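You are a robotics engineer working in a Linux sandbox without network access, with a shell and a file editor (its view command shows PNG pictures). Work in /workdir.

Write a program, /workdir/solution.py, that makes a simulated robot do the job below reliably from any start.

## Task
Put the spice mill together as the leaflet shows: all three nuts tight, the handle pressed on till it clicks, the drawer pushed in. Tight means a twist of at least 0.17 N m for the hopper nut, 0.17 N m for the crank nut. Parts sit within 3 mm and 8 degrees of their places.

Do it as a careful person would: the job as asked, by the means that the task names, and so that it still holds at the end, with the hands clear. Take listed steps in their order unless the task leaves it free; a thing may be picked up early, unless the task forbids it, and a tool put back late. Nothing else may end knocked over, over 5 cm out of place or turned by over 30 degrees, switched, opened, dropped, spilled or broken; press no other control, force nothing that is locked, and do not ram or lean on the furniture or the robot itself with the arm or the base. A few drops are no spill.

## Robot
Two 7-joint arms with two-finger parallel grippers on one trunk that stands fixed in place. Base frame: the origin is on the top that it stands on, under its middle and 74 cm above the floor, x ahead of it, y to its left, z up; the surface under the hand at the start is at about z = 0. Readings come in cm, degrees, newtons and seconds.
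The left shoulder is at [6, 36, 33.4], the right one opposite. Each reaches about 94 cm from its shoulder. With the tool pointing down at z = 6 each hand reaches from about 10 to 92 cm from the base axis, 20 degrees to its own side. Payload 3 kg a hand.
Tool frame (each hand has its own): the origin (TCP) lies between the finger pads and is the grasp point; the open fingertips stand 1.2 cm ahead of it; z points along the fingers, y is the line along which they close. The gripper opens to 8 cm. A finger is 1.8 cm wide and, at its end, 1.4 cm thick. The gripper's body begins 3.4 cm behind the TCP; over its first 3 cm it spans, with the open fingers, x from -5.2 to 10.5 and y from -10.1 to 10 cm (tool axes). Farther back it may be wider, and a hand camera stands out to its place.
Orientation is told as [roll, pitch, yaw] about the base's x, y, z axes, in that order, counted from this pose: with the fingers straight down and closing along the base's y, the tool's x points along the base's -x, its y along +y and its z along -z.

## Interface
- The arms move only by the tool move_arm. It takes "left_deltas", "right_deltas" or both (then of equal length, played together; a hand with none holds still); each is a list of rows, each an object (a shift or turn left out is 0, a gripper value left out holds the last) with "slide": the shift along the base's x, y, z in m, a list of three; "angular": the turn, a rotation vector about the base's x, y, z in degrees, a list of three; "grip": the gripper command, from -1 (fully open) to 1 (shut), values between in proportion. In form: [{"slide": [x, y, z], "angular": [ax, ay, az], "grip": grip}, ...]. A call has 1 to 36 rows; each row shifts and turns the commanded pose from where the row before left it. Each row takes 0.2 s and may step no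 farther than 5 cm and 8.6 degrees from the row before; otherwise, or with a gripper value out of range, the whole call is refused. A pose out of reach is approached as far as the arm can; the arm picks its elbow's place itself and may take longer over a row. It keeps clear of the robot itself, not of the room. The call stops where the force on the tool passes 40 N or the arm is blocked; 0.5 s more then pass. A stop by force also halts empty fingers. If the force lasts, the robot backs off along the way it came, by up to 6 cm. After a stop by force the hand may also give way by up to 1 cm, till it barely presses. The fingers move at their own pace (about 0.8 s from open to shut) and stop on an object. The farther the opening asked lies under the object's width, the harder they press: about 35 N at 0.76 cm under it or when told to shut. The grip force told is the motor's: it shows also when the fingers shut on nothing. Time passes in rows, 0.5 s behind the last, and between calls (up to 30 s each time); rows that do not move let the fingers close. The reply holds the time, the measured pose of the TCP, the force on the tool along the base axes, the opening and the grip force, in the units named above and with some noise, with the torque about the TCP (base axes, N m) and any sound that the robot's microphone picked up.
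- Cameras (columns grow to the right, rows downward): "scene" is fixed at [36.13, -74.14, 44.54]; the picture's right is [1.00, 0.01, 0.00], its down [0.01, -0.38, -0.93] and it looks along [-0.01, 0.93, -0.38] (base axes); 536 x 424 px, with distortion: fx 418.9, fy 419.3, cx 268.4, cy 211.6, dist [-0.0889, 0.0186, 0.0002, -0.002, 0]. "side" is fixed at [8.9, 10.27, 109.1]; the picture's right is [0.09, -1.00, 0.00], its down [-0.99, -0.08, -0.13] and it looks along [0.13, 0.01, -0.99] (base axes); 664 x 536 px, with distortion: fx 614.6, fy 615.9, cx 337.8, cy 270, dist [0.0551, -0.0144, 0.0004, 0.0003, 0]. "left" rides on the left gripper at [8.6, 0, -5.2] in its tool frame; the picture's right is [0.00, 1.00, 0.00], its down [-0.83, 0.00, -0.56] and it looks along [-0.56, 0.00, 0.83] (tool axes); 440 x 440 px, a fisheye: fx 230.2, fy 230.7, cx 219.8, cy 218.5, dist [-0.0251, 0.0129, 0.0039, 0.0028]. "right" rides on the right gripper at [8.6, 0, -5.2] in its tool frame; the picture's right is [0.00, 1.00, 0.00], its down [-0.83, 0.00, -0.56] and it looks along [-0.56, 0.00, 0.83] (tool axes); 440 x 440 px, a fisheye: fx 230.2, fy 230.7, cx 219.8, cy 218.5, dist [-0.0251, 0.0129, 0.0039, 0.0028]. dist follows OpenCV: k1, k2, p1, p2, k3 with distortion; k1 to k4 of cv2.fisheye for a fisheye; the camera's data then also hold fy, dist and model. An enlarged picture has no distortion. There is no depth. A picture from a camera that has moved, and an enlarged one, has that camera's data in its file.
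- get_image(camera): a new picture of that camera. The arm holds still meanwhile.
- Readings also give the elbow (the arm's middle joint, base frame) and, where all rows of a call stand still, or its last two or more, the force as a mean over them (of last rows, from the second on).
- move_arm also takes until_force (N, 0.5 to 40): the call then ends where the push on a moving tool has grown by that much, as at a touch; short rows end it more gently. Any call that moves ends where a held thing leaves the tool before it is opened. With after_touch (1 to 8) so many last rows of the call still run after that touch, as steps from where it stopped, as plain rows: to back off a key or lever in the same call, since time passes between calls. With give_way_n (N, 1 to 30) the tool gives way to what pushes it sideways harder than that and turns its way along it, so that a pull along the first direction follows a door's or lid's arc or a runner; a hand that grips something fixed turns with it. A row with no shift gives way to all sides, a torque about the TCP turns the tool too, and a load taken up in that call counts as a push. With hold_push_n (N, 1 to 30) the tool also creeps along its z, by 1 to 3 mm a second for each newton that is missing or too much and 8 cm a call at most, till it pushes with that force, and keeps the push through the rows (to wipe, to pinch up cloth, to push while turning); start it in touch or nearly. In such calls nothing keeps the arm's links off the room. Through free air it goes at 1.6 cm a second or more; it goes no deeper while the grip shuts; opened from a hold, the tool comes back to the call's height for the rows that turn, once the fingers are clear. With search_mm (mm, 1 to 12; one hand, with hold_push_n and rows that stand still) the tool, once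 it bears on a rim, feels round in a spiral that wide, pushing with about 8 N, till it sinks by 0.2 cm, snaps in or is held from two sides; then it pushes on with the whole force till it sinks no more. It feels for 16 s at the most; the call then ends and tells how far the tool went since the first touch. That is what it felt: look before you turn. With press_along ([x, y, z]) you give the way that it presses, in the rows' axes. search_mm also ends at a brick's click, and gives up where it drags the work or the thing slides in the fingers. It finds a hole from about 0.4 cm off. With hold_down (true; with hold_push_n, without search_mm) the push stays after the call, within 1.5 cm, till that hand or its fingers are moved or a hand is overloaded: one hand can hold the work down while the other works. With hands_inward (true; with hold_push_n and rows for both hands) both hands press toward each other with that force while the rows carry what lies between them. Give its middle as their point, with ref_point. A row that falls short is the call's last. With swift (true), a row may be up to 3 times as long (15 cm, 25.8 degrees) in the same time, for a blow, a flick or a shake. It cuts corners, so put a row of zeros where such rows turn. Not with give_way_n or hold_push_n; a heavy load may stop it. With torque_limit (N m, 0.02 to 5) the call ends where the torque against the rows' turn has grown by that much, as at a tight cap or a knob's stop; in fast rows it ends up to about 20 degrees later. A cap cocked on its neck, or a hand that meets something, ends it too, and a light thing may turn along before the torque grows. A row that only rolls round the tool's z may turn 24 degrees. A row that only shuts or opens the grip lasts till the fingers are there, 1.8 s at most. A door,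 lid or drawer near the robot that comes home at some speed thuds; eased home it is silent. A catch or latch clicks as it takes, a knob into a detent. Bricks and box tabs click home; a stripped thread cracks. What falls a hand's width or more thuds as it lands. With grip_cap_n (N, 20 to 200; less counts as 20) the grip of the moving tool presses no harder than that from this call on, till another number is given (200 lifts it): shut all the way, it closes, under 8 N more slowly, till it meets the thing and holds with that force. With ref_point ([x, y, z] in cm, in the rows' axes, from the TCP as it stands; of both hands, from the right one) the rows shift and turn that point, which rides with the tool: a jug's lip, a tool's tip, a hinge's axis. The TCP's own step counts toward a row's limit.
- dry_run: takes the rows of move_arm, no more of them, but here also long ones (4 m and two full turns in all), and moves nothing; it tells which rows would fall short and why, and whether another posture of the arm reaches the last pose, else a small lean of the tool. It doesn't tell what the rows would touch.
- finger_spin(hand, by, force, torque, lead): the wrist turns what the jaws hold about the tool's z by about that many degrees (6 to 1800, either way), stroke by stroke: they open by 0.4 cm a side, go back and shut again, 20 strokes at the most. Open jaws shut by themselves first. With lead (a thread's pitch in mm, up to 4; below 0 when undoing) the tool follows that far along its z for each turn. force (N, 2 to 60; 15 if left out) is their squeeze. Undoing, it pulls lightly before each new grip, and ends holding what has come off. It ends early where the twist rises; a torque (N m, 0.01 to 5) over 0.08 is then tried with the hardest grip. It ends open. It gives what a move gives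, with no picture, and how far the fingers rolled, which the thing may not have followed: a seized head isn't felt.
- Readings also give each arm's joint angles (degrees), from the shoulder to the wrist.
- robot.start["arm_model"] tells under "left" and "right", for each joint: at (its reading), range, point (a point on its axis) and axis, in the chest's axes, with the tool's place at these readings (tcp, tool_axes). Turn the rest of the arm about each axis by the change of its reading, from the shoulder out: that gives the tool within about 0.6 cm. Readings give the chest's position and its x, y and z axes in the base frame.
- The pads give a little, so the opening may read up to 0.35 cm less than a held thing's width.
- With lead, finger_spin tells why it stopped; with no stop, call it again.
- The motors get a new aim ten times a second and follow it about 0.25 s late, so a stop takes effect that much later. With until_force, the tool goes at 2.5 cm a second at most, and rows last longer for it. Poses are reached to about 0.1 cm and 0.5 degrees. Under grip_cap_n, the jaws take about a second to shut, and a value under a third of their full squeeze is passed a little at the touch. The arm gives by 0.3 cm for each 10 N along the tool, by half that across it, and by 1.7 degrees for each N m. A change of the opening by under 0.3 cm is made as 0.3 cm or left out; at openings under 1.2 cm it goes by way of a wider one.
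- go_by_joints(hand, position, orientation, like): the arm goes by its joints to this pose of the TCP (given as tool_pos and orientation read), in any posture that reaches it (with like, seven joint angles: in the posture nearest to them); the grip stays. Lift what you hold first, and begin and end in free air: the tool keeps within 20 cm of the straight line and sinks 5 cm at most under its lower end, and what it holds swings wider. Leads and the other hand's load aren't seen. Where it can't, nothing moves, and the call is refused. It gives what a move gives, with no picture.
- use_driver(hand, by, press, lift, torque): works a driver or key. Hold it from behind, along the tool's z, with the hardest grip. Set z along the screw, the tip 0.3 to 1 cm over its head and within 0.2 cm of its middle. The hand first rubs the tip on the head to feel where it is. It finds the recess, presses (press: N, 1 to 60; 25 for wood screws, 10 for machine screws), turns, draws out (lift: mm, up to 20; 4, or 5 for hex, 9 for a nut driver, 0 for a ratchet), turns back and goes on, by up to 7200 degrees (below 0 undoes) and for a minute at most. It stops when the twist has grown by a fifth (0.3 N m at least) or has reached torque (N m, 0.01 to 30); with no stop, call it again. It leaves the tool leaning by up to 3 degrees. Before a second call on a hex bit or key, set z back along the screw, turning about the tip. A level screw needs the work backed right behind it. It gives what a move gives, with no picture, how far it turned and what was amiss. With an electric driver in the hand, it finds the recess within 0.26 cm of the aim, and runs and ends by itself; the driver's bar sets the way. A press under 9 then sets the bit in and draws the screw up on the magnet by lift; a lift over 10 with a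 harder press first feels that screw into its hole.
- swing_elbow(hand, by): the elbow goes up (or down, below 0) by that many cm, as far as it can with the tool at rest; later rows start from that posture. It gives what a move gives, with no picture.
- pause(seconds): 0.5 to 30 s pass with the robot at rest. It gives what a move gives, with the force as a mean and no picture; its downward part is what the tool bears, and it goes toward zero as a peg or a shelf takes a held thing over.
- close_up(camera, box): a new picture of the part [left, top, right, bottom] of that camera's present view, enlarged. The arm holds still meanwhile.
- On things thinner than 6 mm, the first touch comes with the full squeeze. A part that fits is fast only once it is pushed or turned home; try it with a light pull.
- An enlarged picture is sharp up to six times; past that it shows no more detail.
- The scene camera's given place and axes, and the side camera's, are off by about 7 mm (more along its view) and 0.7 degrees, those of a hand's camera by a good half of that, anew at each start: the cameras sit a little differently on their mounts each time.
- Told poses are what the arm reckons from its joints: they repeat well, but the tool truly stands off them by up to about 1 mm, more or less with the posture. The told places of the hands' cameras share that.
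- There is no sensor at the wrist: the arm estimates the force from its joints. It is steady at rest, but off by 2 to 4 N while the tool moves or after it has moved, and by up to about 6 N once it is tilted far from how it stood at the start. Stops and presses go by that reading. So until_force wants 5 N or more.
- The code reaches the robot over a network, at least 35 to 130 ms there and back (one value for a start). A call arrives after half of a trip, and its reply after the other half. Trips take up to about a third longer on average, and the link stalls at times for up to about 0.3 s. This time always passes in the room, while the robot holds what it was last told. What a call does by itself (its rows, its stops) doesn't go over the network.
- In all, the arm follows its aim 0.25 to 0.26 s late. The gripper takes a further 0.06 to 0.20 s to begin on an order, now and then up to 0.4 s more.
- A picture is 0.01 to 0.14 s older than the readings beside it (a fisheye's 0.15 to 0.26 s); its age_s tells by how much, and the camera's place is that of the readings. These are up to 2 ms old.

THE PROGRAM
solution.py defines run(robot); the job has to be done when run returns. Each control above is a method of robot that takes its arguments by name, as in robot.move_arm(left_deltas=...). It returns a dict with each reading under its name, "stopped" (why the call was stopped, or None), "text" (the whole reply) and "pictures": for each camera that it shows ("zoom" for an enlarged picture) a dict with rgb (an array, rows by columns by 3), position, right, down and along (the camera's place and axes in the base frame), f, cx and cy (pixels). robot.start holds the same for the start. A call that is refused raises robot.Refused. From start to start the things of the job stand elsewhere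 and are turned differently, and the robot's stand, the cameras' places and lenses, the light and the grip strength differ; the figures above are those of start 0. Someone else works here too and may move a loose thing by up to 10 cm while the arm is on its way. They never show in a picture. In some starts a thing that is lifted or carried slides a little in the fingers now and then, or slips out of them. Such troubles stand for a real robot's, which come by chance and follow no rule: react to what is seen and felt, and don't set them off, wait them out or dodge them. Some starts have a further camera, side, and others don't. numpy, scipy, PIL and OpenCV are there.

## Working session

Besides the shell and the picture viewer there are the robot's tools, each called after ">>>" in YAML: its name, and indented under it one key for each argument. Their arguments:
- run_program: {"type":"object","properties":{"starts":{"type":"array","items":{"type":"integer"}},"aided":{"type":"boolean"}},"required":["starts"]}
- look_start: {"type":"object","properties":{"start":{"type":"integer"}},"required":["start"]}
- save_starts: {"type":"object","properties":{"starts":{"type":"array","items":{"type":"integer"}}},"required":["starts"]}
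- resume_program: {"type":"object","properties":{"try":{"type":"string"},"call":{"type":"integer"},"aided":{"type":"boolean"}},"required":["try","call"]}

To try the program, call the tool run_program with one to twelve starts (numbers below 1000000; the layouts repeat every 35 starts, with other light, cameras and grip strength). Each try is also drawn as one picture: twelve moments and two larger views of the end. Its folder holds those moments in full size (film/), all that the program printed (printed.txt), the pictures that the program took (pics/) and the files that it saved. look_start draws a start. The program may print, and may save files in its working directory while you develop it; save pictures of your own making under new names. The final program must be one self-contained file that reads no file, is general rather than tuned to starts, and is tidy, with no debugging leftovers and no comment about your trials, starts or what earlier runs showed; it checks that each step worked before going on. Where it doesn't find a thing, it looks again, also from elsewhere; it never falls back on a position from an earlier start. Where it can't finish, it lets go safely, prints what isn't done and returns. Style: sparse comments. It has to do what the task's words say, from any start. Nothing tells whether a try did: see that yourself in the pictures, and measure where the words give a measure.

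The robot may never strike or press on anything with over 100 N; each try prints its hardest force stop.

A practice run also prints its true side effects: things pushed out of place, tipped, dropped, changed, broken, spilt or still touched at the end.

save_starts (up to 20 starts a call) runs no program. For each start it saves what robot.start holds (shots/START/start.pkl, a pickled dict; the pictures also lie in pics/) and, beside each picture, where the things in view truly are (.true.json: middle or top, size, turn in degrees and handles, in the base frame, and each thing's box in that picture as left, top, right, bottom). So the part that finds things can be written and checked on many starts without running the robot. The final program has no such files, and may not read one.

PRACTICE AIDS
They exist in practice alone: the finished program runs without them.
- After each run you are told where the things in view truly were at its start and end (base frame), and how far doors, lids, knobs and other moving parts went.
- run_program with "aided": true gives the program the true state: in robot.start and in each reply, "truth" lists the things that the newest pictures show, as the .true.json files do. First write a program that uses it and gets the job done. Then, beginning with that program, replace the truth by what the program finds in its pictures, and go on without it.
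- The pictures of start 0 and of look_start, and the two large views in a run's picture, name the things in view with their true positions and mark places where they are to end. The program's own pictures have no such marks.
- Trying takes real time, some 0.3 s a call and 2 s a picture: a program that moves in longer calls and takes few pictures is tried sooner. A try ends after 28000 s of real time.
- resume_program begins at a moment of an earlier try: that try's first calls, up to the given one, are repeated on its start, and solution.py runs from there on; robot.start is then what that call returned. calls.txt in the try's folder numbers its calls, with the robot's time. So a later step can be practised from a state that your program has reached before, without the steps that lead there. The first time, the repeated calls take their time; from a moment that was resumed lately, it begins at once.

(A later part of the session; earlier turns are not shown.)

```bash
cd /workdir; ls runs/050_start67 runs/050_start67/pics | head -80; cat src/f_look.py
```

```text
runs/050_start67:
calls.txt
ck_1.pkl
ck_2.pkl
ck_3.pkl
ck_cal.pkl
d001_wide.pkl
d001_wide.png
d002_far_leaflet.pkl
d002_far_leaflet.png
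d003_wide.pkl
d003_wide.png
d004_far_case.pkl
d004_far_case.png
d005_sight_case.pkl
d005_sight_case.png
d006_front.pkl
d006_front.png
d007_wide.pkl
d007_wide.png
d008_far_hopper.pkl
d008_far_hopper.png
d009_far_drawer.pkl
d009_far_drawer.png
d010_far_holder.pkl
d010_far_holder.png
d011_far_hopper_nut.pkl
d011_far_hopper_nut.png
d012_far_hopper_nut.pkl
d012_far_hopper_nut.png
d013_far_collar.pkl
d013_far_collar.png
d014_far_crank_nut.pkl
d014_far_crank_nut.png
d015_far_handle.pkl
d015_far_handle.png
d016_far_crank.pkl
d016_far_crank.png
d017_wide.pkl
d017_wide.png
d018_wide.pkl
d018_wide.png
d019_far_burr_ring.pkl
d019_far_burr_ring.png
d020_wide.pkl
d020_wide.png
d021_wide.pkl
d021_wide.png
d022_wide.pkl
d022_wide.png
d023_far_spindle.pkl
d023_far_spindle.png
d024_sight_drawer.pkl
d024_sight_drawer.png
d025_held_drawer.pkl
d025_held_drawer.png
d026_sight_case.pkl
d026_sight_case.png
d027_held_drawer.pkl
d027_held_drawer.png
d028_held_drawer.pkl
d028_held_drawer.png
d029_wide.pkl
d029_wide.png
d030_far_case.pkl
d030_far_case.png
d031_held_drawer.pkl
d031_held_drawer.png
d032_sight_drawer.pkl
d032_sight_drawer.png
d033_held_drawer.pkl
d033_held_drawer.png
d034_sight_case.pkl
d034_sight_case.png
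d035_held_drawer.pkl
d035_held_drawer.png
d036_sight_case.pkl
d036_sight_case.png
d037_held_drawer.pkl
d037_held_drawer.png


# ---------------------------------------------------------------- looking

def back(T, by):
    return T @ at(z=-by)


def park(hand):
    if np.abs(hand.q - hand.home).max() > 15:
        hand.travel(hand.home)


def go_to_any(cell, poses):
    """Brings the handier hand to the handiest of these poses, the first ones preferred, and returns it."""
    plans = []
    for hand in cell.hands:
        room = hand.room(alone=True)
        for rank, T in enumerate(poses):
            plan = room.follow([T])
            if plan:
                cost = plan[0] + norm(plan[1][0] - hand.q) / 100 + rank / len(poses) + 3 * bool(hand.held)
                plans.append((cost, hand, T, plan[1][0]))
    if not plans:
        raise Failed('no hand gets there to look')
    _, hand, T, q = min(plans, key=best)
    park(hand.other)
    hand.travel(q, T)
    return hand


def look_at(cell, point, distance, slant, yaws):
    """Aims a hand's camera at the point, looking down at this slant in one of these directions."""
    aim = at(*-apply(CAMERA, distance * Z))
    return go_to_any(cell, [at(*point, yaw, 34 - slant) @ DOWN @ aim for yaw in yaws])


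def screens_for(hand, part):
    others = [p for p in hand.cell.parts.values() if p not in (part, hand.held) and p.pose is not None
              and p.kind is not LEAFLET and norm(p.middle - part.middle) < p.kind.radius + part.kind.radius + 3]
    return hand.screens + [(p.kind.mesh, p.pose) for p in others]


def sight(hand, part, reach=0.8):
    """Measures a part near where it is thought to be: level on the table, or any way if it is loose on the mill."""
    kind, screens, start = part.kind, screens_for(hand, part), part.pose
    view, eye = hand.zoom(part.points, reach + 0.3), (hand.pose @ CAMERA)[:3, 3]
    perched = part.seat is None and start[2, 3] > 5
    swing = min(np.degrees(reach / kind.radius), 15) if kind.period or abs(start[2, 2]) < 0.5 else 0
    middle, T = part.middle, shifted(start, -start[2, 3] * Z * (kind is CASE))
    poses = [frame(middle, turn(tilt + a * Z)) @ shifted(T, -middle)
             for a in np.unique(np.linspace(-swing, swing, 5)) for tilt in grid(14 * perched, 7)]
    found = search(view, part.mesh, poses, grid(reach, reach / 6, np.eye(3)[:2 + perched]), reach / 6, screens, 1 + 2 * perched)
    spread = (0.3, 0.3, 0.05 if kind is CASE else 0.15, 4 * perched, 4 * perched, swing)
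    score, pose = max((refine([view], part.mesh, T, spread, 0.2, screens, pivot=kind.middle) for _, T in found or [(0, T)]),
                      key=best)
    dbg('sight ' + kind.name, view, [(part.mesh, pose)], screens, kind=kind.name, tool=hand.pose, w=hand.width)  #D
    if kind is not CASE and start[2, 3] < 5:
        pose = shifted(pose, (middle - eye) / (middle - eye)[2] * (start - pose)[2, 3])
    log('sight', kind.name, round(score, 2), fmt(pose), 'moved', fmt(inv(part.pose) @ pose))  #D
    if score < kind.sure:
        raise Failed(f'the {kind.name} is not where it was')
    hand.cell.place(part, pose)


def showing(hand, part, T):
    """How much of the part's outline the hand's camera would see with the tool at T."""
    view = copy.copy(hand.cell.lenses[hand.name])
    view.told = T @ CAMERA
    screens = [(mesh, T @ inv(hand.pose) @ S) for mesh, S in hand.screens]
    return len(traced(view, part.mesh, part.pose, screens)[0]) / 500


def peek(hand, part):
    """Measures the part from a little aside, if there is a place where the hand's load does not hide it."""
    here, room = hand.pose, hand.room()
    ways = [[here, shifted(here, z * Z), shifted(here, part.pose[:3, :3] @ (x, y, z))]
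            for x, y, z in itertools.product((-12, -8, 0, 8, 12), (0, 5), (8, 16))]
    views = sorted(((showing(hand, part, way[-1]), way) for way in ways), key=best, reverse=True)
    way = next((way for share, way in views if share > 0.1 and room.follow(way, hand.q)), None)
    if way:
        for T in way[1:]:
            hand.line(T, 2.0)
        sight(hand, part)
        for T in way[-2::-1]:
            hand.line(T, 2.0)


def offset_along(hand, part, way, reach):
    """How far a fitted part stands off its seat along this way; infinite if it is not seen there."""
    mesh, screens = part.kind.mesh, screens_for(hand, part)
    view = hand.zoom(np.r_[part.points, part.points + reach * way], 0.6)
    found = search(view, mesh, [part.pose], np.arange(-0.2, reach, 0.1)[:, None] * way, 0.12, screens, 2)
    spread = (*(0.06 + 0.2 * np.abs(way)), 1, 1, 2)
    score, pose = max([(0.0, part.pose)] + [refine([view], mesh, T, spread, 0.15, screens) for _, T in found], key=best)
    log('offset', part.kind.name, round(score, 2), fmt(inv(part.pose) @ pose))  #D
    dbg('seat ' + part.kind.name, view, [(mesh, pose)], screens, kind=part.kind.name, tool=hand.pose, w=hand.width)  #D
    return (pose - part.pose)[:3, 3] @ way if score >= part.kind.sure else np.inf


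def inspect(hand):
    """Measures how the held part sits in the fingers, and tells whether it is seen well."""
    part, tool = hand.held, hand.pose
    T, screens, mesh = tool @ hand.grasp, hand.screens[:1], part.kind.mesh
    points = apply(T, mesh.points)
    view = hand.zoom(points, 0.6)

    def fitted(pose, swing):
        spread, pivot = (0.2, 0.1, 0.2, swing / 3, swing, swing / 2), apply(inv(pose), tool[:3, 3])
        score, pose = refine([view], mesh, pose, spread, 0.25, screens, tool[:3, :3], pivot)
        slid = norm(apply(pose @ inv(T), tool[:3, 3]) - tool[:3, 3])
        risen = max(0, apply(pose - T, part.kind.middle)[2] - 0.4)
        return score - 0.015 * slid - 0.1 * risen - norm(turn_between(T, pose)) / 500 - swing / 100, pose

    score, part.pose = max(fitted(T, 0), fitted(T, 3), key=best)
    if score < 0.6:
        down = unit(tool[2, 1] * tool[:3, 1] - Z)
        shifts = np.concatenate([grid(1.1, 0.15, (tool[:3, 0], tool[:3, 2])) + k * down for k in range(4)])
        view = view if score > part.kind.sure + 0.1 else hand.zoom(np.r_[points, points + 3 * down], 1)
        found = [search(view, mesh, [tool @ at(pitch=pitch) @ hand.grasp for pitch in pitches], shifts, 0.15, screens, 2)
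                 for pitches in (range(-8, 9, 4), range(12, 40, 5), range(-37, -11, 5), range(42, 90, 6), range(-84, -40, 6))]
        others = [fitted(pose, 4) for _, pose in itertools.chain(*found)]
        score, part.pose = max([(score, part.pose)] + [(s - 0.02, pose) for s, pose in others], key=best)
    log('inspect', part.kind.name, round(score, 2), 'change', fmt(inv(tool) @ part.pose @ inv(hand.grasp)), dbg_held(part))  #D
    dbg('held ' + part.kind.name, view, [(mesh, part.pose)], screens, kind=part.kind.name, tool=tool, w=hand.width, before=T)  #D
    # The drawer fits closely, and how it was taken is known better than a picture shows it.
    if score >= part.kind.sure and not (part.kind is DRAWER and alike(T, part.pose, 0.45, 3.5)):
        hand.grasp = inv(tool) @ part.pose
    return score >= part.kind.sure


def calibrate(hand):
    """Finds the camera's true place on the hand from views of the case."""
    cell, case = hand.cell, hand.cell.parts['case']
    park(hand.other)
    room, views, stations = hand.room(), [], []
    spins = np.array([-160, -45, 70])
    for shift in grid(12, 4):
        plan = room.follow([at(*(case.pose[:3, 3] + shift)[:2], 24) @ DOWN])
        if plan and room.clearance(np.c_[np.tile(plan[1][0, :6], (3, 1)), spins]).min() > 1:
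            stations.append((plan[0] + norm(shift) / 6, shift, plan[1][0]))
    pairs = [(a[0] + b[0] / 2 + norm(a[2] - b[2]) / 100, a[2], b[2]) for a in stations for b in stations if norm(a[1] - b[1]) > 7]
    if not pairs:
        raise Failed(f'the {hand.name} hand does not get over the case')
    _, first, second = min(pairs, key=best)
    for q in [np.r_[first[:6], last] for last in sorted(spins, key=lambda a: -abs(a - second[6]))] + [second]:
        hand.travel(q)
        views.append(hand.zoom(case.points, 2))
    x = None
    for reach in (1.2, 0.3):
        x, score = fit(views, CASE.mesh, lambda x, _: case.pose @ at(x[6], x[7], 0, x[8]), [0.5] * 8 + [2], reach,
                       mount_of=lambda x: nudge(x[:6]), start=x)
    hand.mount = nudge(x[:6])
    cell.place(case, case.pose @ at(x[6], x[7], 0, x[8]))
    log('calibrated', hand.name, x.round(3), round(score, 2))  #D
```

```bash
cd /workdir; for s in 39 45 53 54 55 57 62 68; do echo "== $s"; sed -n '/STEP drawer/,$p' runs/050_start$s/log.txt | grep -E "pecked|slid|closed|offset|TRUE|FAILED|aligned" | cut -c1-170; done
```

```text
== 39
[110s #98] aligned pos[22.62, 3.99, 3.75] o[0.0, 0.0, -178.0] F[-0.4, 0.6, 1.7] M[-0.02, -0.01, 0.02] w0.38 g28.1
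[116s #104] pecked [0. 0. 0.] 1.84 pos[22.77, 3.96, 3.63] o[-0.1, 0.6, -178.1] F[-2.8, 0.6, -0.7] M[0.04, -0.31, -0.05] w0.38 g28.0
[122s #111] pecked [ 0.  -0.  -0.1] 2.07 pos[22.54, 4.04, 3.64] o[-0.1, 0.7, -178.5] F[-1.6, 2.0, 1.2] M[0.01, -0.11, -0.02] w0.38 g27.4
[128s #118] pecked [ 0.   -0.11 -0.1 ] 2.43 pos[22.18, 3.92, 3.65] o[-0.1, 0.7, -178.1] F[-1.5, 0.4, 2.3] M[0.16, -0.34, -0.1] w0.38 g28.1
[135s #125] pecked [-0.    0.11 -0.1 ] 2.78 pos[21.83, 4.11, 3.63] o[-0.2, 0.7, -178.0] F[-1.6, 2.1, 1.5] M[-0.19, -0.18, 0.03] w0.38 g28.4
[141s #132] pecked [ 0.01 -0.22 -0.1 ] 3.09 pos[21.53, 3.69, 3.62] o[0.0, 0.9, -178.0] F[-1.3, 1.7, 0.0] M[0.06, -0.22, -0.03] w0.38 g28.1
[148s #139] pecked [-0.01  0.22 -0.1 ] 3.32 pos[21.28, 4.24, 3.66] o[-0.2, 0.7, -178.2] F[-0.8, 2.1, -0.4] M[-0.09, -0.32, -0.04] w0.38 g27.8
[153s #145] pecked [ 0.01 -0.33 -0.1 ] 3.7 pos[20.93, 3.56, 3.48] o[-0.1, 0.3, -177.9] F[-4.0, 0.9, 0.6] M[-0.04, -0.53, -0.07] w0.38 g28.0
[160s #152] pecked [-0.01  0.33 -0.1 ] 3.68 pos[20.92, 4.23, 3.5] o[0.0, 0.3, -178.4] F[-2.4, 1.7, 1.5] M[-0.03, -0.32, -0.09] w0.38 g28.2
[167s #159] pecked [ 0.   -0.   -0.35] 3.86 pos[20.76, 3.88, 3.29] o[0.1, 0.1, -178.2] F[-0.9, 3.1, -1.6] M[-0.17, -0.19, -0.1] w0.38 g28.1
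[174s #166] pecked [ 0.   -0.11 -0.35] 3.8 pos[20.82, 3.75, 3.31] o[-0.1, 0.3, -178.2] F[-4.2, 1.8, 1.0] M[-0.09, -0.39, -0.02] w0.38 g27.9
[178s #169] pecked [-0.    0.11 -0.35] 3.84 pos[20.77, 4.0, 3.29] o[-0.1, 0.2, -178.2] F[-4.3, 0.3, 2.6] M[0.07, -0.63, -0.08] w0.38 g28.3
[183s #174] pecked [ 0.01 -0.22 -0.35] 3.9 pos[20.72, 3.69, 3.29] o[0.0, -0.1, -177.9] F[-3.4, 0.9, 1.0] M[0.07, -0.3, -0.01] w0.38 g28.0
[187s #177] pecked [-0.01  0.22 -0.35] 3.88 pos[20.73, 4.12, 3.19] o[0.0, 0.4, -177.9] F[-1.2, 2.1, 0.6] M[-0.1, -0.21, -0.1] w0.38 g27.8
[194s #184] pecked [ 0.01 -0.33 -0.35] 3.85 pos[20.78, 3.54, 3.19] o[0.0, 0.5, -177.9] F[-2.6, 1.8, -0.1] M[-0.06, -0.31, 0.05] w0.38 g27.4
[201s #191] pecked [-0.01  0.33 -0.35] 3.91 pos[20.69, 4.19, 3.29] o[0.0, 0.0, -177.8] F[-1.2, 1.8, 2.0] M[0.04, -0.09, -0.08] w0.38 g27.8
[202s #192] FAILED the drawer does not go in
[311s #272] aligned pos[22.97, -3.94, 3.79] o[-0.1, 14.7, -178.4] F[-2.2, -0.1, -0.5] M[-0.07, -0.16, 0.02] w0.38 g27.8
[318s #274] pecked [0. 0. 0.] -0.19 pos[25.2, -3.88, 3.6] o[0.0, 15.2, -178.3] F[-2.5, -1.2, -1.6] M[0.02, -0.36, 0.13] w0.38 g28.0
[320s #275] slid [ 0.04 -0.04  0.02] pos[27.65, -3.83, 3.62] o[0.2, 14.9, -178.2] F[-3.7, -1.8, 1.3] M[0.16, -0.2, 0.11] w0.38 g27.1
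[323s #278]   TRUE mill drawer rel [-0.07 -7.8   2.9 ] yaw 0 tilt 2 [0.7, 5.1]
[335s #283] closed 0.10674384494393607 pos[26.56, -0.12, 3.54] o[-0.1, 45.1, -163.6] F[-11.0, -3.7, -0.9] M[0.08, -0.16, 0.16] w0.0 g21.8 [ 0.11 -9.9   3.36] ypr[-75.  43
[341s #289] offset drawer 0.65 [-0.11  0.11 -0.01] ypr[ 0.2 -1.7 -0.2]
[341s #290]   TRUE mill drawer rel [-0.17 -2.1   2.9 ] yaw 0 tilt 0 [1.0, 4.9]
== 45
[123s #108] aligned pos[45.53, -14.86, 3.81] o[0.1, 15.2, -84.2] F[0.1, 1.5, 0.0] M[-0.19, 0.09, -0.2] w0.38 g38.5
[127s #110] pecked [0. 0. 0.] 1.0 pos[45.46, -13.84, 3.65] o[0.0, 14.9, -83.5] F[-1.1, -0.9, -1.1] M[-0.04, -0.24, -0.02] w0.38 g38.1
[134s #117] pecked [ 0.   0.  -0.1] 1.07 pos[45.51, -13.91, 3.66] o[0.1, 14.6, -83.6] F[-0.8, 0.1, -0.1] M[0.02, -0.11, -0.12] w0.38 g38.0
[144s #124] pecked [ 0.11  0.01 -0.1 ] -0.11 pos[45.4, -12.73, 3.63] o[0.0, 14.5, -84.6] F[-0.5, -1.7, 3.9] M[0.28, 0.01, -0.13] w0.38 g38.3
[146s #125] slid [ 0.11 -0.03  0.08] pos[45.3, -10.28, 3.62] o[0.1, 14.4, -83.7] F[0.4, -2.7, 6.6] M[0.08, 0.08, -0.08] w0.38 g38.2
[150s #128]   TRUE mill drawer rel [ 0.06 -8.05  2.9 ] yaw 0 tilt 2 [0.7, 5.1]
[163s #133] closed 0.008616372305127818 pos[41.21, -11.57, 3.56] o[0.3, 45.3, -84.0] F[-2.7, 0.8, -1.3] M[-0.19, -0.16, -0.44] w0.0 g29.6 [ 0.   -9.75  3.34] ypr[-90.  45
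[168s #139] offset drawer 0.47 [-0.01 -0.31 -0.01] ypr[ 0.1  0.1 -0.3]
[168s #140]   TRUE mill drawer rel [ 0.08 -2.12  2.9 ] yaw 0 tilt 0 [1.0, 4.9]
[168s #140] FAILED the drawer is not home
[188s #151] closed -0.08351624242940556 pos[41.38, -11.51, 3.61] o[0.0, 45.1, -84.1] F[-2.2, 1.0, -1.8] M[-0.02, 0.0, -0.41] w0.0 g29.5 [ 0.   -9.75  3.34] ypr[-90.  45. 
[194s #157] offset drawer 0.56 [ 0.03 -0.33  0.01] ypr[0.1 0.2 0.5]
[194s #158]   TRUE mill drawer rel [ 0.08 -2.12  2.9 ] yaw 0 tilt 0 [1.0, 4.9]
[194s #158] FAILED the drawer is not home
[213s #167] closed -0.018423673063548727 pos[41.26, -11.46, 3.57] o[0.0, 44.6, -84.1] F[-1.6, 1.9, -2.2] M[0.05, -0.19, -0.29] w0.0 g29.4 [ 0.   -9.74  3.36] ypr[-90.  43
[219s #173] offset drawer 0.72 [0.07 0.1  0.03] ypr[-0.2  0.3 -0.7]
[219s #174]   TRUE mill drawer rel [ 0.08 -2.12  2.9 ] yaw 0 tilt 0 [1.0, 4.9]
== 53
[130s #108] aligned pos[21.86, -0.86, 2.83] o[-0.2, 0.1, -6.2] F[-1.3, 0.0, -0.4] M[-0.13, -0.22, 0.01] w1.66 g29.5
[135s #111] pecked [0. 0. 0.] 1.2 pos[22.68, -0.95, 2.73] o[-0.1, 0.5, -5.6] F[-0.5, -0.6, 0.6] M[-0.02, -0.16, -0.02] w1.66 g29.1
[140s #115] pecked [-0.  -0.  -0.1] 1.2 pos[22.68, -0.99, 2.59] o[0.1, 0.3, -5.5] F[-0.2, -0.5, -0.4] M[-0.08, -0.15, -0.09] w1.66 g28.9
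[148s #120] pecked [-0.01 -0.11 -0.1 ] -0.21 pos[24.07, -1.24, 2.63] o[-0.3, 0.4, -6.0] F[-1.2, 0.9, 0.5] M[-0.18, -0.22, -0.09] w1.66 g28.9
[150s #121] slid [0.02 0.01 0.01] pos[26.47, -1.43, 2.62] o[0.1, 0.2, -5.9] F[-1.1, 0.1, -0.1] M[-0.32, -0.17, -0.17] w1.66 g29.6
[152s #124]   TRUE mill drawer rel [ 0.1  -7.63  2.9 ] yaw 1 tilt 2 [0.7, 5.1]
[169s #130] closed -0.22188926793963087 pos[29.42, -1.27, 3.17] o[-0.4, 44.9, 144.3] F[-0.9, 3.1, -1.7] M[0.15, 0.2, 0.16] w0.0 g22.5 [ -0.21 -10.     3.34] ypr[-120.   4
[175s #136] offset drawer 0.68 [0.06 0.08 0.02] ypr[ 1.2  0.3 -1.4]
[175s #137]   TRUE mill drawer rel [ 0.03 -2.21  2.9 ] yaw 1 tilt 0 [1.0, 4.9]
== 54
[216s #167] aligned pos[22.85, 3.12, 2.81] o[0.2, 0.3, 13.5] F[1.0, 0.7, -1.3] M[0.13, 0.19, 0.14] w1.68 g28.0
[222s #172] pecked [0. 0. 0.] 1.18 pos[23.65, 3.3, 2.65] o[0.4, 0.3, 13.8] F[-0.9, -0.2, -1.5] M[0.1, -0.11, -0.01] w1.68 g28.1
[226s #175] pecked [ 0.  -0.  -0.1] 1.22 pos[23.61, 3.26, 2.59] o[0.3, 0.3, 13.3] F[-0.8, 0.9, -0.3] M[-0.04, 0.06, 0.12] w1.68 g27.9
[230s #178] pecked [ 0.03 -0.11 -0.1 ] 1.2 pos[23.66, 3.17, 2.55] o[0.3, 0.2, 13.8] F[-0.7, 0.9, -0.4] M[-0.1, 0.03, 0.06] w1.68 g27.7
[233s #181] pecked [-0.03  0.11 -0.1 ] 1.25 pos[23.53, 3.47, 2.54] o[0.3, 0.2, 13.3] F[-1.0, 1.1, -0.4] M[-0.21, -0.01, 0.14] w1.68 g27.7
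[242s #188] pecked [ 0.05 -0.21 -0.1 ] -0.06 pos[24.88, 3.47, 2.58] o[0.4, 0.3, 13.6] F[0.7, 1.2, -2.3] M[-0.28, 0.15, -0.02] w1.68 g27.8
[245s #189] slid [ 0.08 -0.04  0.02] pos[27.44, 4.0, 2.59] o[0.2, 0.3, 13.4] F[0.2, 0.8, -0.1] M[0.03, 0.14, 0.13] w1.68 g28.1
[248s #192]   TRUE mill drawer rel [ 0.19 -7.64  2.9 ] yaw 1 tilt 2 [0.7, 5.1]
[266s #201] closed -0.4036034839135879 pos[30.11, 4.83, 3.31] o[-0.2, 44.8, -136.9] F[-3.0, 2.0, -1.3] M[-0.07, 0.15, 0.11] w0.0 g21.9 [  0.21 -10.     3.34] ypr[-60.  45
[272s #207] offset drawer 0.73 [ 0.11  0.16 -0.01] ypr[0.2 0.2 0.4]
[272s #208]   TRUE mill drawer rel [ 0.11 -2.18  2.9 ] yaw 0 tilt 0 [1.0, 4.9]
== 55
[102s #95] aligned pos[27.16, -1.33, 3.76] o[-0.2, 15.3, 127.3] F[-0.3, -0.5, -1.0] M[0.19, 0.08, -0.1] w0.37 g29.0
[106s #97] pecked [0. 0. 0.] 1.34 pos[27.5, -1.93, 3.7] o[0.0, 14.8, 127.3] F[0.0, -2.3, 1.6] M[0.36, 0.12, -0.08] w0.37 g28.7
[111s #103] pecked [-0.  -0.  -0.1] 1.4 pos[27.48, -1.87, 3.53] o[-0.2, 15.5, 127.5] F[-1.7, 1.5, 2.0] M[-0.02, 0.01, 0.01] w0.37 g28.9
[117s #109] pecked [-0.09 -0.07 -0.1 ] 1.4 pos[27.43, -1.91, 3.53] o[0.0, 14.9, 127.6] F[-0.7, 1.8, -0.8] M[-0.16, 0.09, -0.05] w0.37 g28.8
[124s #116] pecked [ 0.09  0.07 -0.1 ] 1.37 pos[27.59, -1.82, 3.57] o[-0.3, 14.7, 127.1] F[-0.2, -0.7, -2.1] M[0.09, 0.24, -0.11] w0.37 g28.6
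[129s #121] pecked [-0.17 -0.13 -0.1 ] 1.38 pos[27.32, -2.02, 3.56] o[-0.3, 14.7, 127.3] F[-2.2, 1.4, 2.3] M[0.0, -0.06, -0.12] w0.37 g29.1
[136s #128] pecked [ 0.17  0.13 -0.1 ] 1.38 pos[27.66, -1.76, 3.52] o[-0.2, 15.0, 127.4] F[-1.4, -0.3, 1.8] M[0.19, -0.02, -0.09] w0.37 g29.0
[141s #132] pecked [-0.26 -0.2  -0.1 ] 1.37 pos[27.26, -2.08, 3.56] o[0.0, 14.9, 127.6] F[-2.2, 1.4, 1.6] M[0.15, 0.06, -0.07] w0.37 g29.0
[147s #135] pecked [ 0.26  0.2  -0.1 ] -0.1 pos[28.68, -2.84, 3.58] o[0.1, 14.9, 127.8] F[-0.2, 2.1, 0.4] M[-0.06, 0.05, -0.01] w0.37 g29.2
[149s #136] slid [-0.06  0.1   0.04] pos[30.16, -4.71, 3.58] o[-0.4, 15.3, 127.2] F[0.2, 3.7, 3.9] M[-0.16, 0.23, -0.09] w0.37 g28.8
[152s #139]   TRUE mill drawer rel [ 0.16 -7.76  2.9 ] yaw 0 tilt 2 [0.7, 5.1]
[165s #144] closed -0.01671021749059564 pos[32.57, -1.68, 3.21] o[0.0, 44.9, 112.9] F[-1.4, 4.0, 0.4] M[0.14, 0.06, -0.19] w0.0 g22.8 [-0.11 -9.9   3.36] ypr[-105.   43. 
[170s #150] offset drawer 0.65 [0.11 0.11 0.02] ypr[ 0.3  0.1 -1.9]
[170s #151]   TRUE mill drawer rel [ 0.02 -2.14  2.9 ] yaw 0 tilt 0 [1.0, 4.9]
== 57
[131s #111] FAILED the drawer is not where it was
[178s #152] aligned pos[21.86, -2.18, 3.77] o[-0.3, 14.8, 174.5] F[-0.1, -0.6, -0.1] M[0.18, -0.05, 0.21] w0.34 g43.5
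[182s #154] pecked [0. 0. 0.] 1.25 pos[22.63, -2.28, 3.63] o[-0.3, 14.9, 174.5] F[-1.6, 0.3, -0.7] M[-0.01, -0.02, 0.05] w0.34 g42.8
[188s #161] pecked [-0.  -0.  -0.1] 1.27 pos[22.62, -2.24, 3.62] o[-0.2, 15.0, 174.3] F[-1.9, 1.0, 2.0] M[-0.03, -0.24, 0.15] w0.34 g43.4
[192s #165] pecked [-0.01 -0.11 -0.1 ] 1.28 pos[22.59, -2.41, 3.54] o[-0.3, 14.9, 174.3] F[-1.8, 1.7, 1.9] M[-0.07, -0.18, 0.1] w0.34 g43.2
[200s #170] pecked [ 0.01  0.11 -0.1 ] -0.14 pos[24.03, -2.28, 3.54] o[-0.1, 14.9, 174.3] F[-1.2, 0.2, 4.3] M[0.06, -0.1, -0.05] w0.34 g43.2
[202s #171] slid [ 0.05 -0.04  0.05] pos[26.53, -2.56, 3.6] o[-0.1, 14.6, 174.3] F[-3.8, 0.2, 4.2] M[0.02, -0.06, 0.13] w0.34 g43.2
[206s #174]   TRUE mill drawer rel [ 0.12 -7.83  2.9 ] yaw 0 tilt 2 [0.7, 5.1]
[226s #184] closed 0.06148105355682174 pos[25.91, 1.56, 3.5] o[0.2, 44.1, 159.9] F[-4.5, 2.7, 0.2] M[-0.21, -0.31, 0.03] w0.0 g29.6 [-0.11 -9.9   3.36] ypr[-105.   43.   
[231s #190] offset drawer 0.68 [0.13 0.12 0.04] ypr[ 0.3  0.5 -1.9]
[231s #191]   TRUE mill drawer rel [ 0.13 -2.2   2.9 ] yaw 0 tilt 0 [1.0, 4.9]
== 62
[100s #94] FAILED the case is not where it was
[161s #148] aligned pos[20.78, 0.83, 3.76] o[0.2, 15.2, -177.6] F[0.4, 2.1, 2.8] M[-0.15, 0.03, -0.11] w0.36 g37.2
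[168s #154] pecked [0. 0. 0.] 1.34 pos[21.51, 0.58, 3.62] o[0.1, 15.0, -178.0] F[0.3, 1.9, 1.0] M[-0.04, 0.04, -0.02] w0.36 g37.2
[174s #161] pecked [ 0.  -0.  -0.1] 1.38 pos[21.48, 0.5, 3.56] o[0.3, 15.2, -177.8] F[-1.7, 1.2, 3.1] M[-0.12, -0.28, -0.2] w0.36 g36.6
[180s #166] pecked [ 0.   -0.11 -0.1 ] 1.08 pos[21.78, 0.45, 3.52] o[0.2, 14.9, -177.8] F[0.7, 1.4, 5.5] M[-0.18, -0.03, -0.04] w0.36 g36.9
[186s #173] pecked [-0.    0.11 -0.1 ] 1.38 pos[21.47, 0.64, 3.54] o[0.2, 14.6, -177.8] F[-0.1, 0.7, 1.5] M[-0.12, 0.11, -0.05] w0.36 g36.8
[194s #179] pecked [ 0.01 -0.22 -0.1 ] -0.2 pos[23.06, 0.49, 3.51] o[0.2, 14.9, -177.7] F[1.7, 2.1, 2.9] M[-0.27, 0.17, 0.03] w0.36 g36.9
[197s #180] slid [-0.01 -0.03  0.05] pos[25.44, 0.58, 3.58] o[0.2, 14.9, -177.7] F[0.0, -1.0, 2.8] M[0.06, 0.04, -0.02] w0.36 g37.0
[199s #183]   TRUE mill drawer rel [-0.15 -7.91  2.9 ] yaw -2 tilt 2 [0.7, 5.1]
[218s #192] closed 0.255548796467431 pos[24.82, -3.06, 3.47] o[0.1, 45.5, -162.8] F[-2.5, -1.4, 1.4] M[0.16, 0.26, 0.13] w0.0 g28.1 [ 0.11 -9.9   3.36] ypr[-75.  43.   0.
[224s #198] offset drawer 0.71 [-0.08  0.15  0.  ] ypr[-0.1 -0.7 -0.2]
[224s #199]   TRUE mill drawer rel [-0.15 -2.19  2.9 ] yaw 0 tilt 0 [1.0, 4.9]
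== 68
[105s #97] FAILED the case is not where it was
[160s #143] aligned pos[25.0, -7.95, 3.78] o[0.0, 14.8, -175.2] F[1.1, -0.7, -1.4] M[0.19, 0.12, -0.1] w0.37 g34.9
[166s #146] pecked [0. 0. 0.] -0.2 pos[27.18, -7.65, 3.66] o[0.1, 14.9, -174.8] F[-0.6, -0.4, -0.2] M[0.06, -0.08, -0.16] w0.37 g35.1
[169s #147] slid [ 0.04 -0.05  0.05] pos[29.62, -7.58, 3.69] o[0.1, 14.9, -175.2] F[-0.9, -0.5, -0.5] M[0.22, -0.3, -0.07] w0.37 g34.5
[171s #150]   TRUE mill drawer rel [ 0.12 -7.84  2.9 ] yaw 0 tilt 2 [0.7, 5.1]
[183s #155] closed 0.15970851299981867 pos[28.4, -4.04, 3.17] o[-0.5, 45.1, -160.7] F[-8.2, -2.8, -1.3] M[0.15, 0.03, -0.05] w0.0 g27.0 [ 0.11 -9.9   3.36] ypr[-75.  43. 
[189s #161] offset drawer 0.7 [-0.06  0.15  0.02] ypr[ 0.  -0.3 -0.3]
[189s #162]   TRUE mill drawer rel [-0.08 -2.1   2.9 ] yaw 0 tilt 0 [1.0, 4.9]
```

```bash
cd /workdir; cat src/g_move.py
```

```text
# ---------------------------------------------------------------- picking and placing

AWKWARD = 3.5
Move = collections.namedtuple('Move', 'cost hand grasp width q_from goal q_to')
# How a part is fitted on a base: its seats there, the pitches of the grasp, and the offsets it passes on its way.
Fitting = collections.namedtuple('Fitting', 'base seats pitches way')


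@functools.cache
def grasps(kind, pitches, spare=False):
    """The tool's poses on the part, with its width there, to which the open fingers come without meeting it."""
    found = []
    for (hold, width), pitch in itertools.product(kind.holds + kind.spare * spare, pitches):
        grasp = hold @ at(pitch=pitch) @ DOWN @ at(z=-0.35)
        front = [(x, side * (kind.spread(width) / 2 + y), z) for x in (-0.9, 0, 0.9) for side in (-1, 1)
                 for y, z in ((0.1, 1.2), (0.7, 1.2), (1.35, 1.2), (2.2, -0.7), (2.8, -1.8))]
        front += [(x, y, -3.2) for x in (-2, 0, 2) for y in range(-10, 11)]
        if not kind.mesh.hides(apply(grasp, -80 * Z), apply(grasp, front)).any():
            found.append((grasp, width))
    return found


def off_table(grasp, *poses):
    """The grasp, raised on the part till the fingertips clear the table with the part at each of these poses."""
    for pose in poses:
        T = pose @ grasp
        lowest = T[2, 3] + 1.2 * T[2, 2] - 0.9 * abs(T[2, 0]) - 3 * abs(T[2, 1])
        grasp = inv(pose) @ shifted(T, max(0, 0.2 - lowest) * Z)
    return grasp


def lift_off(part, pose, T):
    """Where the tool goes from T once it holds the part at this pose: off the mill or out of the holder straight up."""
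    if pose[2, 3] > 5:
        return shifted(T, max(17.5 - pose[2, 3], 3) * Z)
    return shifted(T, 5 * Z) if part.kind is SPINDLE else shifted(back(T, 4), Z)


def level(T):
    """Whether the tool at T points downward, with both fingers equally high."""
    return T[2, 2] < -0.2 and abs(T[2, 1]) < 0.15


def reach_for(room, part, pose, grasp):
    """Cost and postures for reaching to the part at this pose and away again, or None."""
    T = pose @ grasp
    if T[2, 2] < -0.2:
        return room.follow([back(T, 6), shifted(T, 0.3 * Z), lift_off(part, pose, T)])


def retreat(T):
    return shifted(back(T, 5), 2 * Z)


def way_in(fitting, seat, grasp):
    poses = [fitting.base.pose @ at(*offset) @ seat @ grasp for offset in fitting.way]
    return poses + [retreat(poses[-1])]


def plan_way_in(room, fitting, seat, grasp):
    """Cost and postures for the way in, or None; looking across the mill at an outlying seat costs more."""
    poses = way_in(fitting, seat, grasp)
    plan = room.follow(poses)
    aside = norm((poses[0] @ CAMERA - fitting.base.pose)[:2, 3]) if norm(seat[:2, 3]) > 6 else np.inf
    return plan and (plan[0] + max(0, 2 - aside / 6), plan[1])


def plan_fitting(cell, part, pose, fitting):
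    """The best way to take the part from this pose straight to the case, or None."""
    moves = []
    for hand in cell.hands:
        rooms, at_seat = {}, {}
        for grasp, width in grasps(part.kind, fitting.pitches):
            room = rooms.setdefault(width, hand.room(part.kind.spread(width), (part,), alone=True))
            grasp = off_table(grasp, pose)
            pick = level(pose @ grasp) and reach_for(room, part, pose, grasp)
            for seat in fitting.seats if pick else ():
                key = (width, *(seat @ grasp).round(2).ravel())
                if key not in at_seat:
                    at_seat[key] = plan_way_in(room, fitting, seat, grasp)
                if at_seat[key]:
                    cost, postures = at_seat[key]
                    cost += pick[0] + norm(pick[1][-1] - postures[0]) / 250 + 1 + grasp[2, 2] + width / 10
                    cost += part.grudge(hand, grasp)
                    moves.append(Move(cost, hand, grasp, width, pick[1][0], seat, postures[0]))
    return min(moves, key=best, default=None)


def plan_delivery(hand, fitting):
    """The best way to fit the part as it sits in the fingers, or None."""
    part, grasp, width = hand.held, inv(hand.grasp), hand.span
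    hand.held = None
    room = hand.room(width + 1, (part,), alone=True)
    hand.held = part
    plans = [(seat, plan_way_in(room, fitting, seat, grasp)) for seat in fitting.seats]
    return min((Move(plan[0] + norm(plan[1][0] - hand.q) / 100, hand, grasp, width, None, seat, plan[1][0])
                for seat, plan in plans if plan), key=best, default=None)


def free_spots(cell, part, reserved=()):
    """A few places on the table with room for the part and a hand."""
    spots = np.array([(x, y, 0) for x in range(16, 50, 2) for y in range(-44, 46, 2)], float)
    room = np.min([block_distance(blk, spots + h * Z) + (3 if blk[0][2, 3] + blk[1][2] < 2.6 else 0)
                   for blk in [*cell.blocks((part,)), *cell.stand, *reserved] for h in (1, 8)], 0) - part.kind.radius
    worth = np.where(room > 4.5, np.minimum(room, 11) - norm(spots - part.middle) / 12, -np.inf)
    for _ in range(5):
        if np.isfinite(worth.max()):
            spot = spots[worth.argmax()]
            yield spot
            worth[norm(spots - spot) < 14] = -np.inf


def places(cell, part, pose, reserved=()):
    """The rests that are no less upright than this pose, the most upright first, each with spots for it."""
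    for rest in sorted(part.kind.rests, key=lambda T: -T[2, 2]):
        if part.kind is SPINDLE and rest[2, 2] > 0.9:
            yield IN_HOLDER, cell.parts['holder'].pose[:3, 3]
        elif rest[2, 2] > pose[2, 2] - 0.3:
            yield from ((rest, spot) for spot in free_spots(cell, part, reserved))


def plan_puts(room, part, grasp, rest, spot):
    for goal in (at(*spot, yaw) @ rest for yaw in range(0, 360, 30)):
        put = reach_for(room, part, goal, grasp)
        if put:
            yield put[0], goal, put[1][-1]


def plan_picks(cell, part, pose):
    """Ways to take the part by any of its holds, as (cost, the grasp's share of it, hand, grasp, width, room)."""
    picks = []
    for hand, (grasp, width) in itertools.product(cell.hands, grasps(part.kind, range(0, 360, 10), True)):
        if level(pose @ grasp):
            room = hand.room(part.kind.spread(width), (part,), alone=True)
            pick = reach_for(room, part, pose, off_table(grasp, pose))
            if pick:
                extra = 1 + (pose @ grasp)[2, 2] + part.grudge(hand, grasp)
                picks.append((pick[0] + extra, extra, hand, grasp, width, room))
    return sorted(picks, key=best)


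def plan_shifts(cell, part, pose, reserved=()):
    """Ways to set the part down elsewhere."""
    picks = plan_picks(cell, part, pose)
    for rest, spot in places(cell, part, pose, reserved):
        moves = []
        usable = [pick for pick in picks if level(rest @ pick[3])]
        for _, extra, hand, grasp, width, room in usable[:8]:
            grasp = off_table(grasp, pose, rest)
            pick = reach_for(room, part, pose, grasp)
            for cost, goal, q in plan_puts(room, part, grasp, rest, spot) if pick else ():
                cost += pick[0] + extra + norm(pick[1][-1] - q) / 250
                moves.append(Move(cost, hand, grasp, width, pick[1][0], goal, q))
        yield from sorted(moves, key=best)[:2]


def plan_shift(cell, part, pose, fitting, depth):
    """A move on the table after which the part can be fitted with at most depth more such moves."""
    plans = []
    for move in itertools.islice(plan_shifts(cell, part, pose), (12, 4, 2)[depth]):
        then = plan_shift(cell, part, move.goal, fitting, depth - 1) if depth else \
            plan_fitting(cell, part, move.goal, fitting)
        if then:
            plans.append(move._replace(cost=move.cost + then.cost))
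        if len(plans) == (1 if depth else 6):
            break
    return min(plans, key=best, default=None)


def take(part, move):
    hand = move.hand
    hand.cell.suspect = part
    park(hand.other)
    part.tried.append((hand, move.grasp))
    hand.grip(part.kind.spread(move.width))
    hand.travel(move.q_from, back(part.pose @ move.grasp, 6))
    sight(hand, part)
    T = part.pose @ move.grasp
    if hand.touch(T, 0.4, 12):
        part.tried += 4 * part.tried[-1:]
    else:
        hand.settle(T)
    if norm((hand.pose - T)[:3, 3]) > 0.7:
        raise Failed(f'the fingers do not get to the {part.kind.name}')
    hand.grip(0)
    log('gripped', brief(hand.cell.state, hand.name))  #D
    if not -0.45 < hand.width - move.width < 0.3:
        hand.grip(part.kind.spread(move.width))
        raise Failed(f'the fingers missed the {part.kind.name}')
    hand.held, hand.grasp, hand.span = part, inv(hand.pose) @ part.pose, hand.width
    hand.grasp[1, 3] = inv(move.grasp)[1, 3]
    hand.way_out = [lift_off(part, part.pose, hand.pose)]
    hand.back_out()
    hand.cell.squeeze = 0.0
    inspect(hand)


def let_go(hand, pose, width, away):
    """Leaves the held part at this pose and takes the open hand away from it."""
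    hand.held.pose, hand.held = pose, None
    hand.grip(min(width, 8))
    hand.way_out = [away]
    hand.back_out()


def put(hand, goal, q):
    part = hand.held
    hand.travel(q, lift_off(part, goal, goal @ inv(hand.grasp)))
    inspect(hand)
    T = goal @ inv(hand.grasp)
    if not hand.touch(shifted(T, Z), 0.5, 10):
        hand.touch(shifted(T, -0.1 * Z), 0.2, 6)
    log('put', brief(hand.cell.state, hand.name))  #D
    let_go(hand, goal, part.kind.spread(hand.span), back(hand.pose, 6))


def hanging(part, grasp, height=1.8, pitch=0, roll=0):
    """The part's pose over the origin with the tool leaning so, at this height or as low as the part lets it."""
    pose = at(z=height, pitch=pitch, roll=roll) @ DOWN @ inv(grasp)
    lowest = apply(pose, part.mesh.points)[:, 2].min()
    return shifted(pose, max(0, 0.2 - lowest) * Z - apply(pose, part.kind.middle) * (1, 1, 0))


def set_down(hand, reserved=()):
    """Puts the held part on the table, to be taken anew; where it has no rest, as it hangs."""
    park(hand.other)
    part, hand.held = hand.held, None
    room, grasp = hand.room(part.kind.spread(hand.span), (part,)), inv(hand.grasp)
    hand.held = part
    anyhow = [(hanging(part, grasp), spot) for spot in free_spots(hand.cell, part, reserved)]
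    for rest, spot in (*places(hand.cell, part, DOWN, reserved), *anyhow):
        plans = list(plan_puts(room, part, off_table(grasp, rest), rest, spot))
        if plans:
            put(hand, *min(plans, key=lambda plan: plan[0] + norm(plan[2] - hand.q) / 100)[1:])
            if any(rest is pose for pose, _ in anyhow):
                raise Failed(f'the {part.kind.name} had to be put down as it hung')
            return
    raise Failed(f'no place to put the {part.kind.name} down')


def steady(move):
    """Whether the held part still sits in the fingers as the move has it."""
    return alike(inv(move.hand.grasp), move.grasp, 0.8, 10)


def shift_part(part, move, reserved=()):
    log('shift', part.kind.name, move.hand.name, round(move.cost, 2), fmt(part.pose @ move.grasp @ DOWN), fmt(move.goal))  #D
    take(part, move)
    if steady(move):
        put(move.hand, move.goal, move.q_to)
    else:
        set_down(move.hand, reserved)


def put_aside(cell, part, reserved):
    """Takes a loose part out of the reserved blocks; tells whether there was a way."""
    move = min(itertools.islice(plan_shifts(cell, part, part.pose, reserved), 6), key=best, default=None)
    if move:
        shift_part(part, move, reserved)
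    return bool(move)


def plan_push(cell, part, reserved):
    """The best way to push the part toward open table with shut fingers, as (cost, hand, poses, posture), or None."""
    things, plans = cell.blocks((part,)) + cell.stand, []
    rooms = [(hand, hand.room(0, (part,), alone=True)) for hand in cell.hands]
    middle = part.middle * (1, 1, 0) + 0.5 * Z

    def crowding(point):
        return np.log(sum(np.exp(-block_distance(blk, point + 3 * Z) / 3) for blk in (*things, *reserved)))

    for direction, length in itertools.product(range(0, 360, 30), (6, 4)):
        way = about(2, direction) @ X
        if gap(things, part.points + np.linspace(2, length, 4)[:, None, None] * way) < 0.3:
            continue
        gain = crowding(middle) - crowding(middle + length * way)
        in_reach = bool(plan_picks(cell, part, shifted(part.pose, length * way)))
        if gain < -0.5 * (not reserved) and not in_reach:
            continue
        behind = next(middle - s * way for s in np.arange(2, 12, 0.3) if gap(part.blocks, middle[None] - s * way) > 2)
        cost = norm(behind - middle) / 2 - 2 * gain - 3 * in_reach - length / 2
        for (hand, room), yaw, pitch in itertools.product(rooms, range(0, 360, 45), (0, -20, -32, 25, 45)):
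            start = at(*behind[:2], 1.75, direction + yaw, pitch) @ DOWN
            end = shifted(start, (length + 1) * way)
            poses = [back(start, 5), start, end, shifted(back(end, 5), -way)]
            plan = room.follow(poses)
            if plan:
                plans.append((cost + plan[0] + yaw % 90 / 30, hand, poses, plan[1][0]))
    return min(plans, key=best, default=None)


def push_out(cell, part, reserved=()):
    """Pushes a part that no hand can take; tells whether there was a way."""
    plan = part.kind is not SPINDLE and part.pose[2, 3] < 5 and plan_push(cell, part, reserved)
    if not plan:
        return False
    _, hand, (above, start, end, away), q = plan
    log('push', part.kind.name, hand.name, fmt(start @ DOWN), fmt(end @ DOWN))  #D
    cell.suspect = part
    park(hand.other)
    hand.grip(0)
    hand.travel(q, above)
    if not hand.touch(start, 0.5, 10):
        hand.touch(end, 0.4, 12)
        part.pose = shifted(part.pose, (hand.pose - start)[:3, 3] * (0.85, 0.85, 0))
    hand.way_out = [shifted(away, (hand.pose - end)[:3, 3])]
    hand.back_out()
    find_again(cell)
    return True


def tip_over(cell, part):
    """Lets a tumbled part go in a lean from which it falls nearer to upright, if a hand can."""
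    options = []
    for cost, _, hand, grasp, width, room in plan_picks(cell, part, part.pose):
        grasp = off_table(grasp, part.pose)
        for lean in ((1.8, 50, 0), (1.8, -25, 0), (5, 0, 45), (5, 0, -45)):
            leant = hanging(part, grasp, *lean)
            lands = part.mesh.toppled(leant[2, :3])[2]
            if lands > part.pose[2, 2] + 0.4:
                options.append((cost / 10 - 2 * round(lands) - leant[2, 2], hand, grasp, width, room, leant))
    spots = [*free_spots(cell, part), part.middle * (1, 1, 0)]
    for (_, hand, grasp, width, room, leant), spot in itertools.product(sorted(options, key=best)[:8], spots):
        puts = list(plan_puts(room, part, grasp, leant, spot))
        if puts:
            cost, goal, q = min(puts, key=best)
            log('tip', part.kind.name, hand.name, fmt(goal))  #D
            shift_part(part, Move(cost, hand, grasp, width, reach_for(room, part, part.pose, grasp)[1][0], goal, q))
            raise Failed(f'the {part.kind.name} had to be tipped over')


def pick_up(cell, part, fitting):
    """Takes the part and returns the move that fits it, or else shifts it or a neighbour so that there will be one."""
    move = plan_fitting(cell, part, part.pose, fitting)
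    if not move and part.pose[2, 2] < min(part.rests[0][2, 2] - 0.4, 0.6):
        tip_over(cell, part)
    shifts = (plan_shift(cell, part, part.pose, fitting, depth) for depth in range(1 if move else 3))
    shift = None if move and move.cost < AWKWARD else next(filter(None, shifts), None)
    if move and not (shift and shift.cost < move.cost):
        log('fit plan', part.kind.name, move.hand.name, round(move.cost, 2), move.width, fmt(move.grasp @ DOWN))  #D
        take(part, move)
        return move
    if shift:
        return shift_part(part, shift)
    movable = [other for other in cell.loose if other is not part and other.kind is not SPINDLE and len(other.tried) < 2]
    neighbours = sorted(((gap(other.blocks, part.points), other) for other in movable), key=best)
    reserved = [post(8, 0, 5, *part.middle[:2])]
    if not any(put_aside(cell, other, reserved) for away, other in neighbours if away < 12) and not push_out(cell, part):
        # In a narrow gap, the margin round the gripper's body is given up bit by bit.
        if cell.squeeze > 1:
            raise Failed(f'no way to take the {part.kind.name}')
        cell.squeeze += 0.4
        log('squeeze', cell.squeeze)  #D


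def fetch(cell, part, fitting):
    """Brings the part before its seat, setting it down on the way if it needs another grasp."""
    for _ in range(8):
        hand = next((hand for hand in cell.hands if hand.held is part), None)
        move = plan_delivery(hand, fitting) if hand else pick_up(cell, part, fitting)
        if move and steady(move):
            park(move.hand.other)
            move.hand.travel(move.q_to, way_in(fitting, move.goal, move.grasp)[0])
            return move
        if hand:
            set_down(hand)
    raise Failed(f'no way to bring the {part.kind.name} to its place')


def line_up(move, base, offset):
    """Holds the part at this offset from its seat, going by pictures of both; returns the tool's pose at the seat."""
    hand, name = move.hand, move.hand.held.kind.name
    for reach in (0.8, 0.4):
        log('showing', showing(hand, base, hand.pose))  #D
        if showing(hand, base, hand.pose) > 0.1:
            sight(hand, base, reach)
        elif reach > 0.5:
            peek(hand, base)
        if not inspect(hand):
            raise Failed(f'the {name} is not seen well in the fingers')
        if not steady(move):
            raise Failed(f'the {name} has shifted in the fingers')
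        hand.settle(base.pose @ at(*offset) @ move.goal @ inv(hand.grasp))
    hand.way_out.append(hand.pose)
    log('aligned', brief(hand.cell.state, hand.name))  #D
    return base.pose @ move.goal @ inv(hand.grasp)


def feel_in(hand, T, slack):
    """Lowers the held part till the tool is at T, feeling round where it bears on a rim."""
    hand.touch(shifted(T, -0.15 * Z), 0.15, 6)
    log('lowered', (hand.pose - T)[:3, 3].round(2), brief(hand.cell.state, hand.name))  #D
    for width in (3, 4):
        if (hand.pose - T)[2, 3] > slack:
            hand.play([{}] * 5, hold_push_n=8, search_mm=width, press_along=[0, 0, -1])
            log('felt', (hand.pose - T)[:3, 3].round(2), brief(hand.cell.state, hand.name))  #D
    if (hand.pose - T)[2, 3] > slack:
        raise Failed(f'the {hand.held.kind.name} does not go in')


def peck_in(hand, T, way, offsets, slack):
    """Advances the held part this way till the tool is at T; where it meets a rim, it backs off and tries beside."""
    for offset in offsets:
        goal = shifted(T, offset)
        hand.settle(shifted(goal, ((hand.pose - T)[:3, 3] @ way) * way))
        hand.touch(shifted(goal, 0.15 * way), 0.09, 6)
        log('pecked', np.round(offset, 2), round((T - hand.pose)[:3, 3] @ way, 2), brief(hand.cell.state, hand.name))  #D
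        if (T - hand.pose)[:3, 3] @ way < slack:
            return goal
        hand.line(shifted(hand.pose, -0.4 * way))
    raise Failed(f'the {hand.held.kind.name} does not go in')
```

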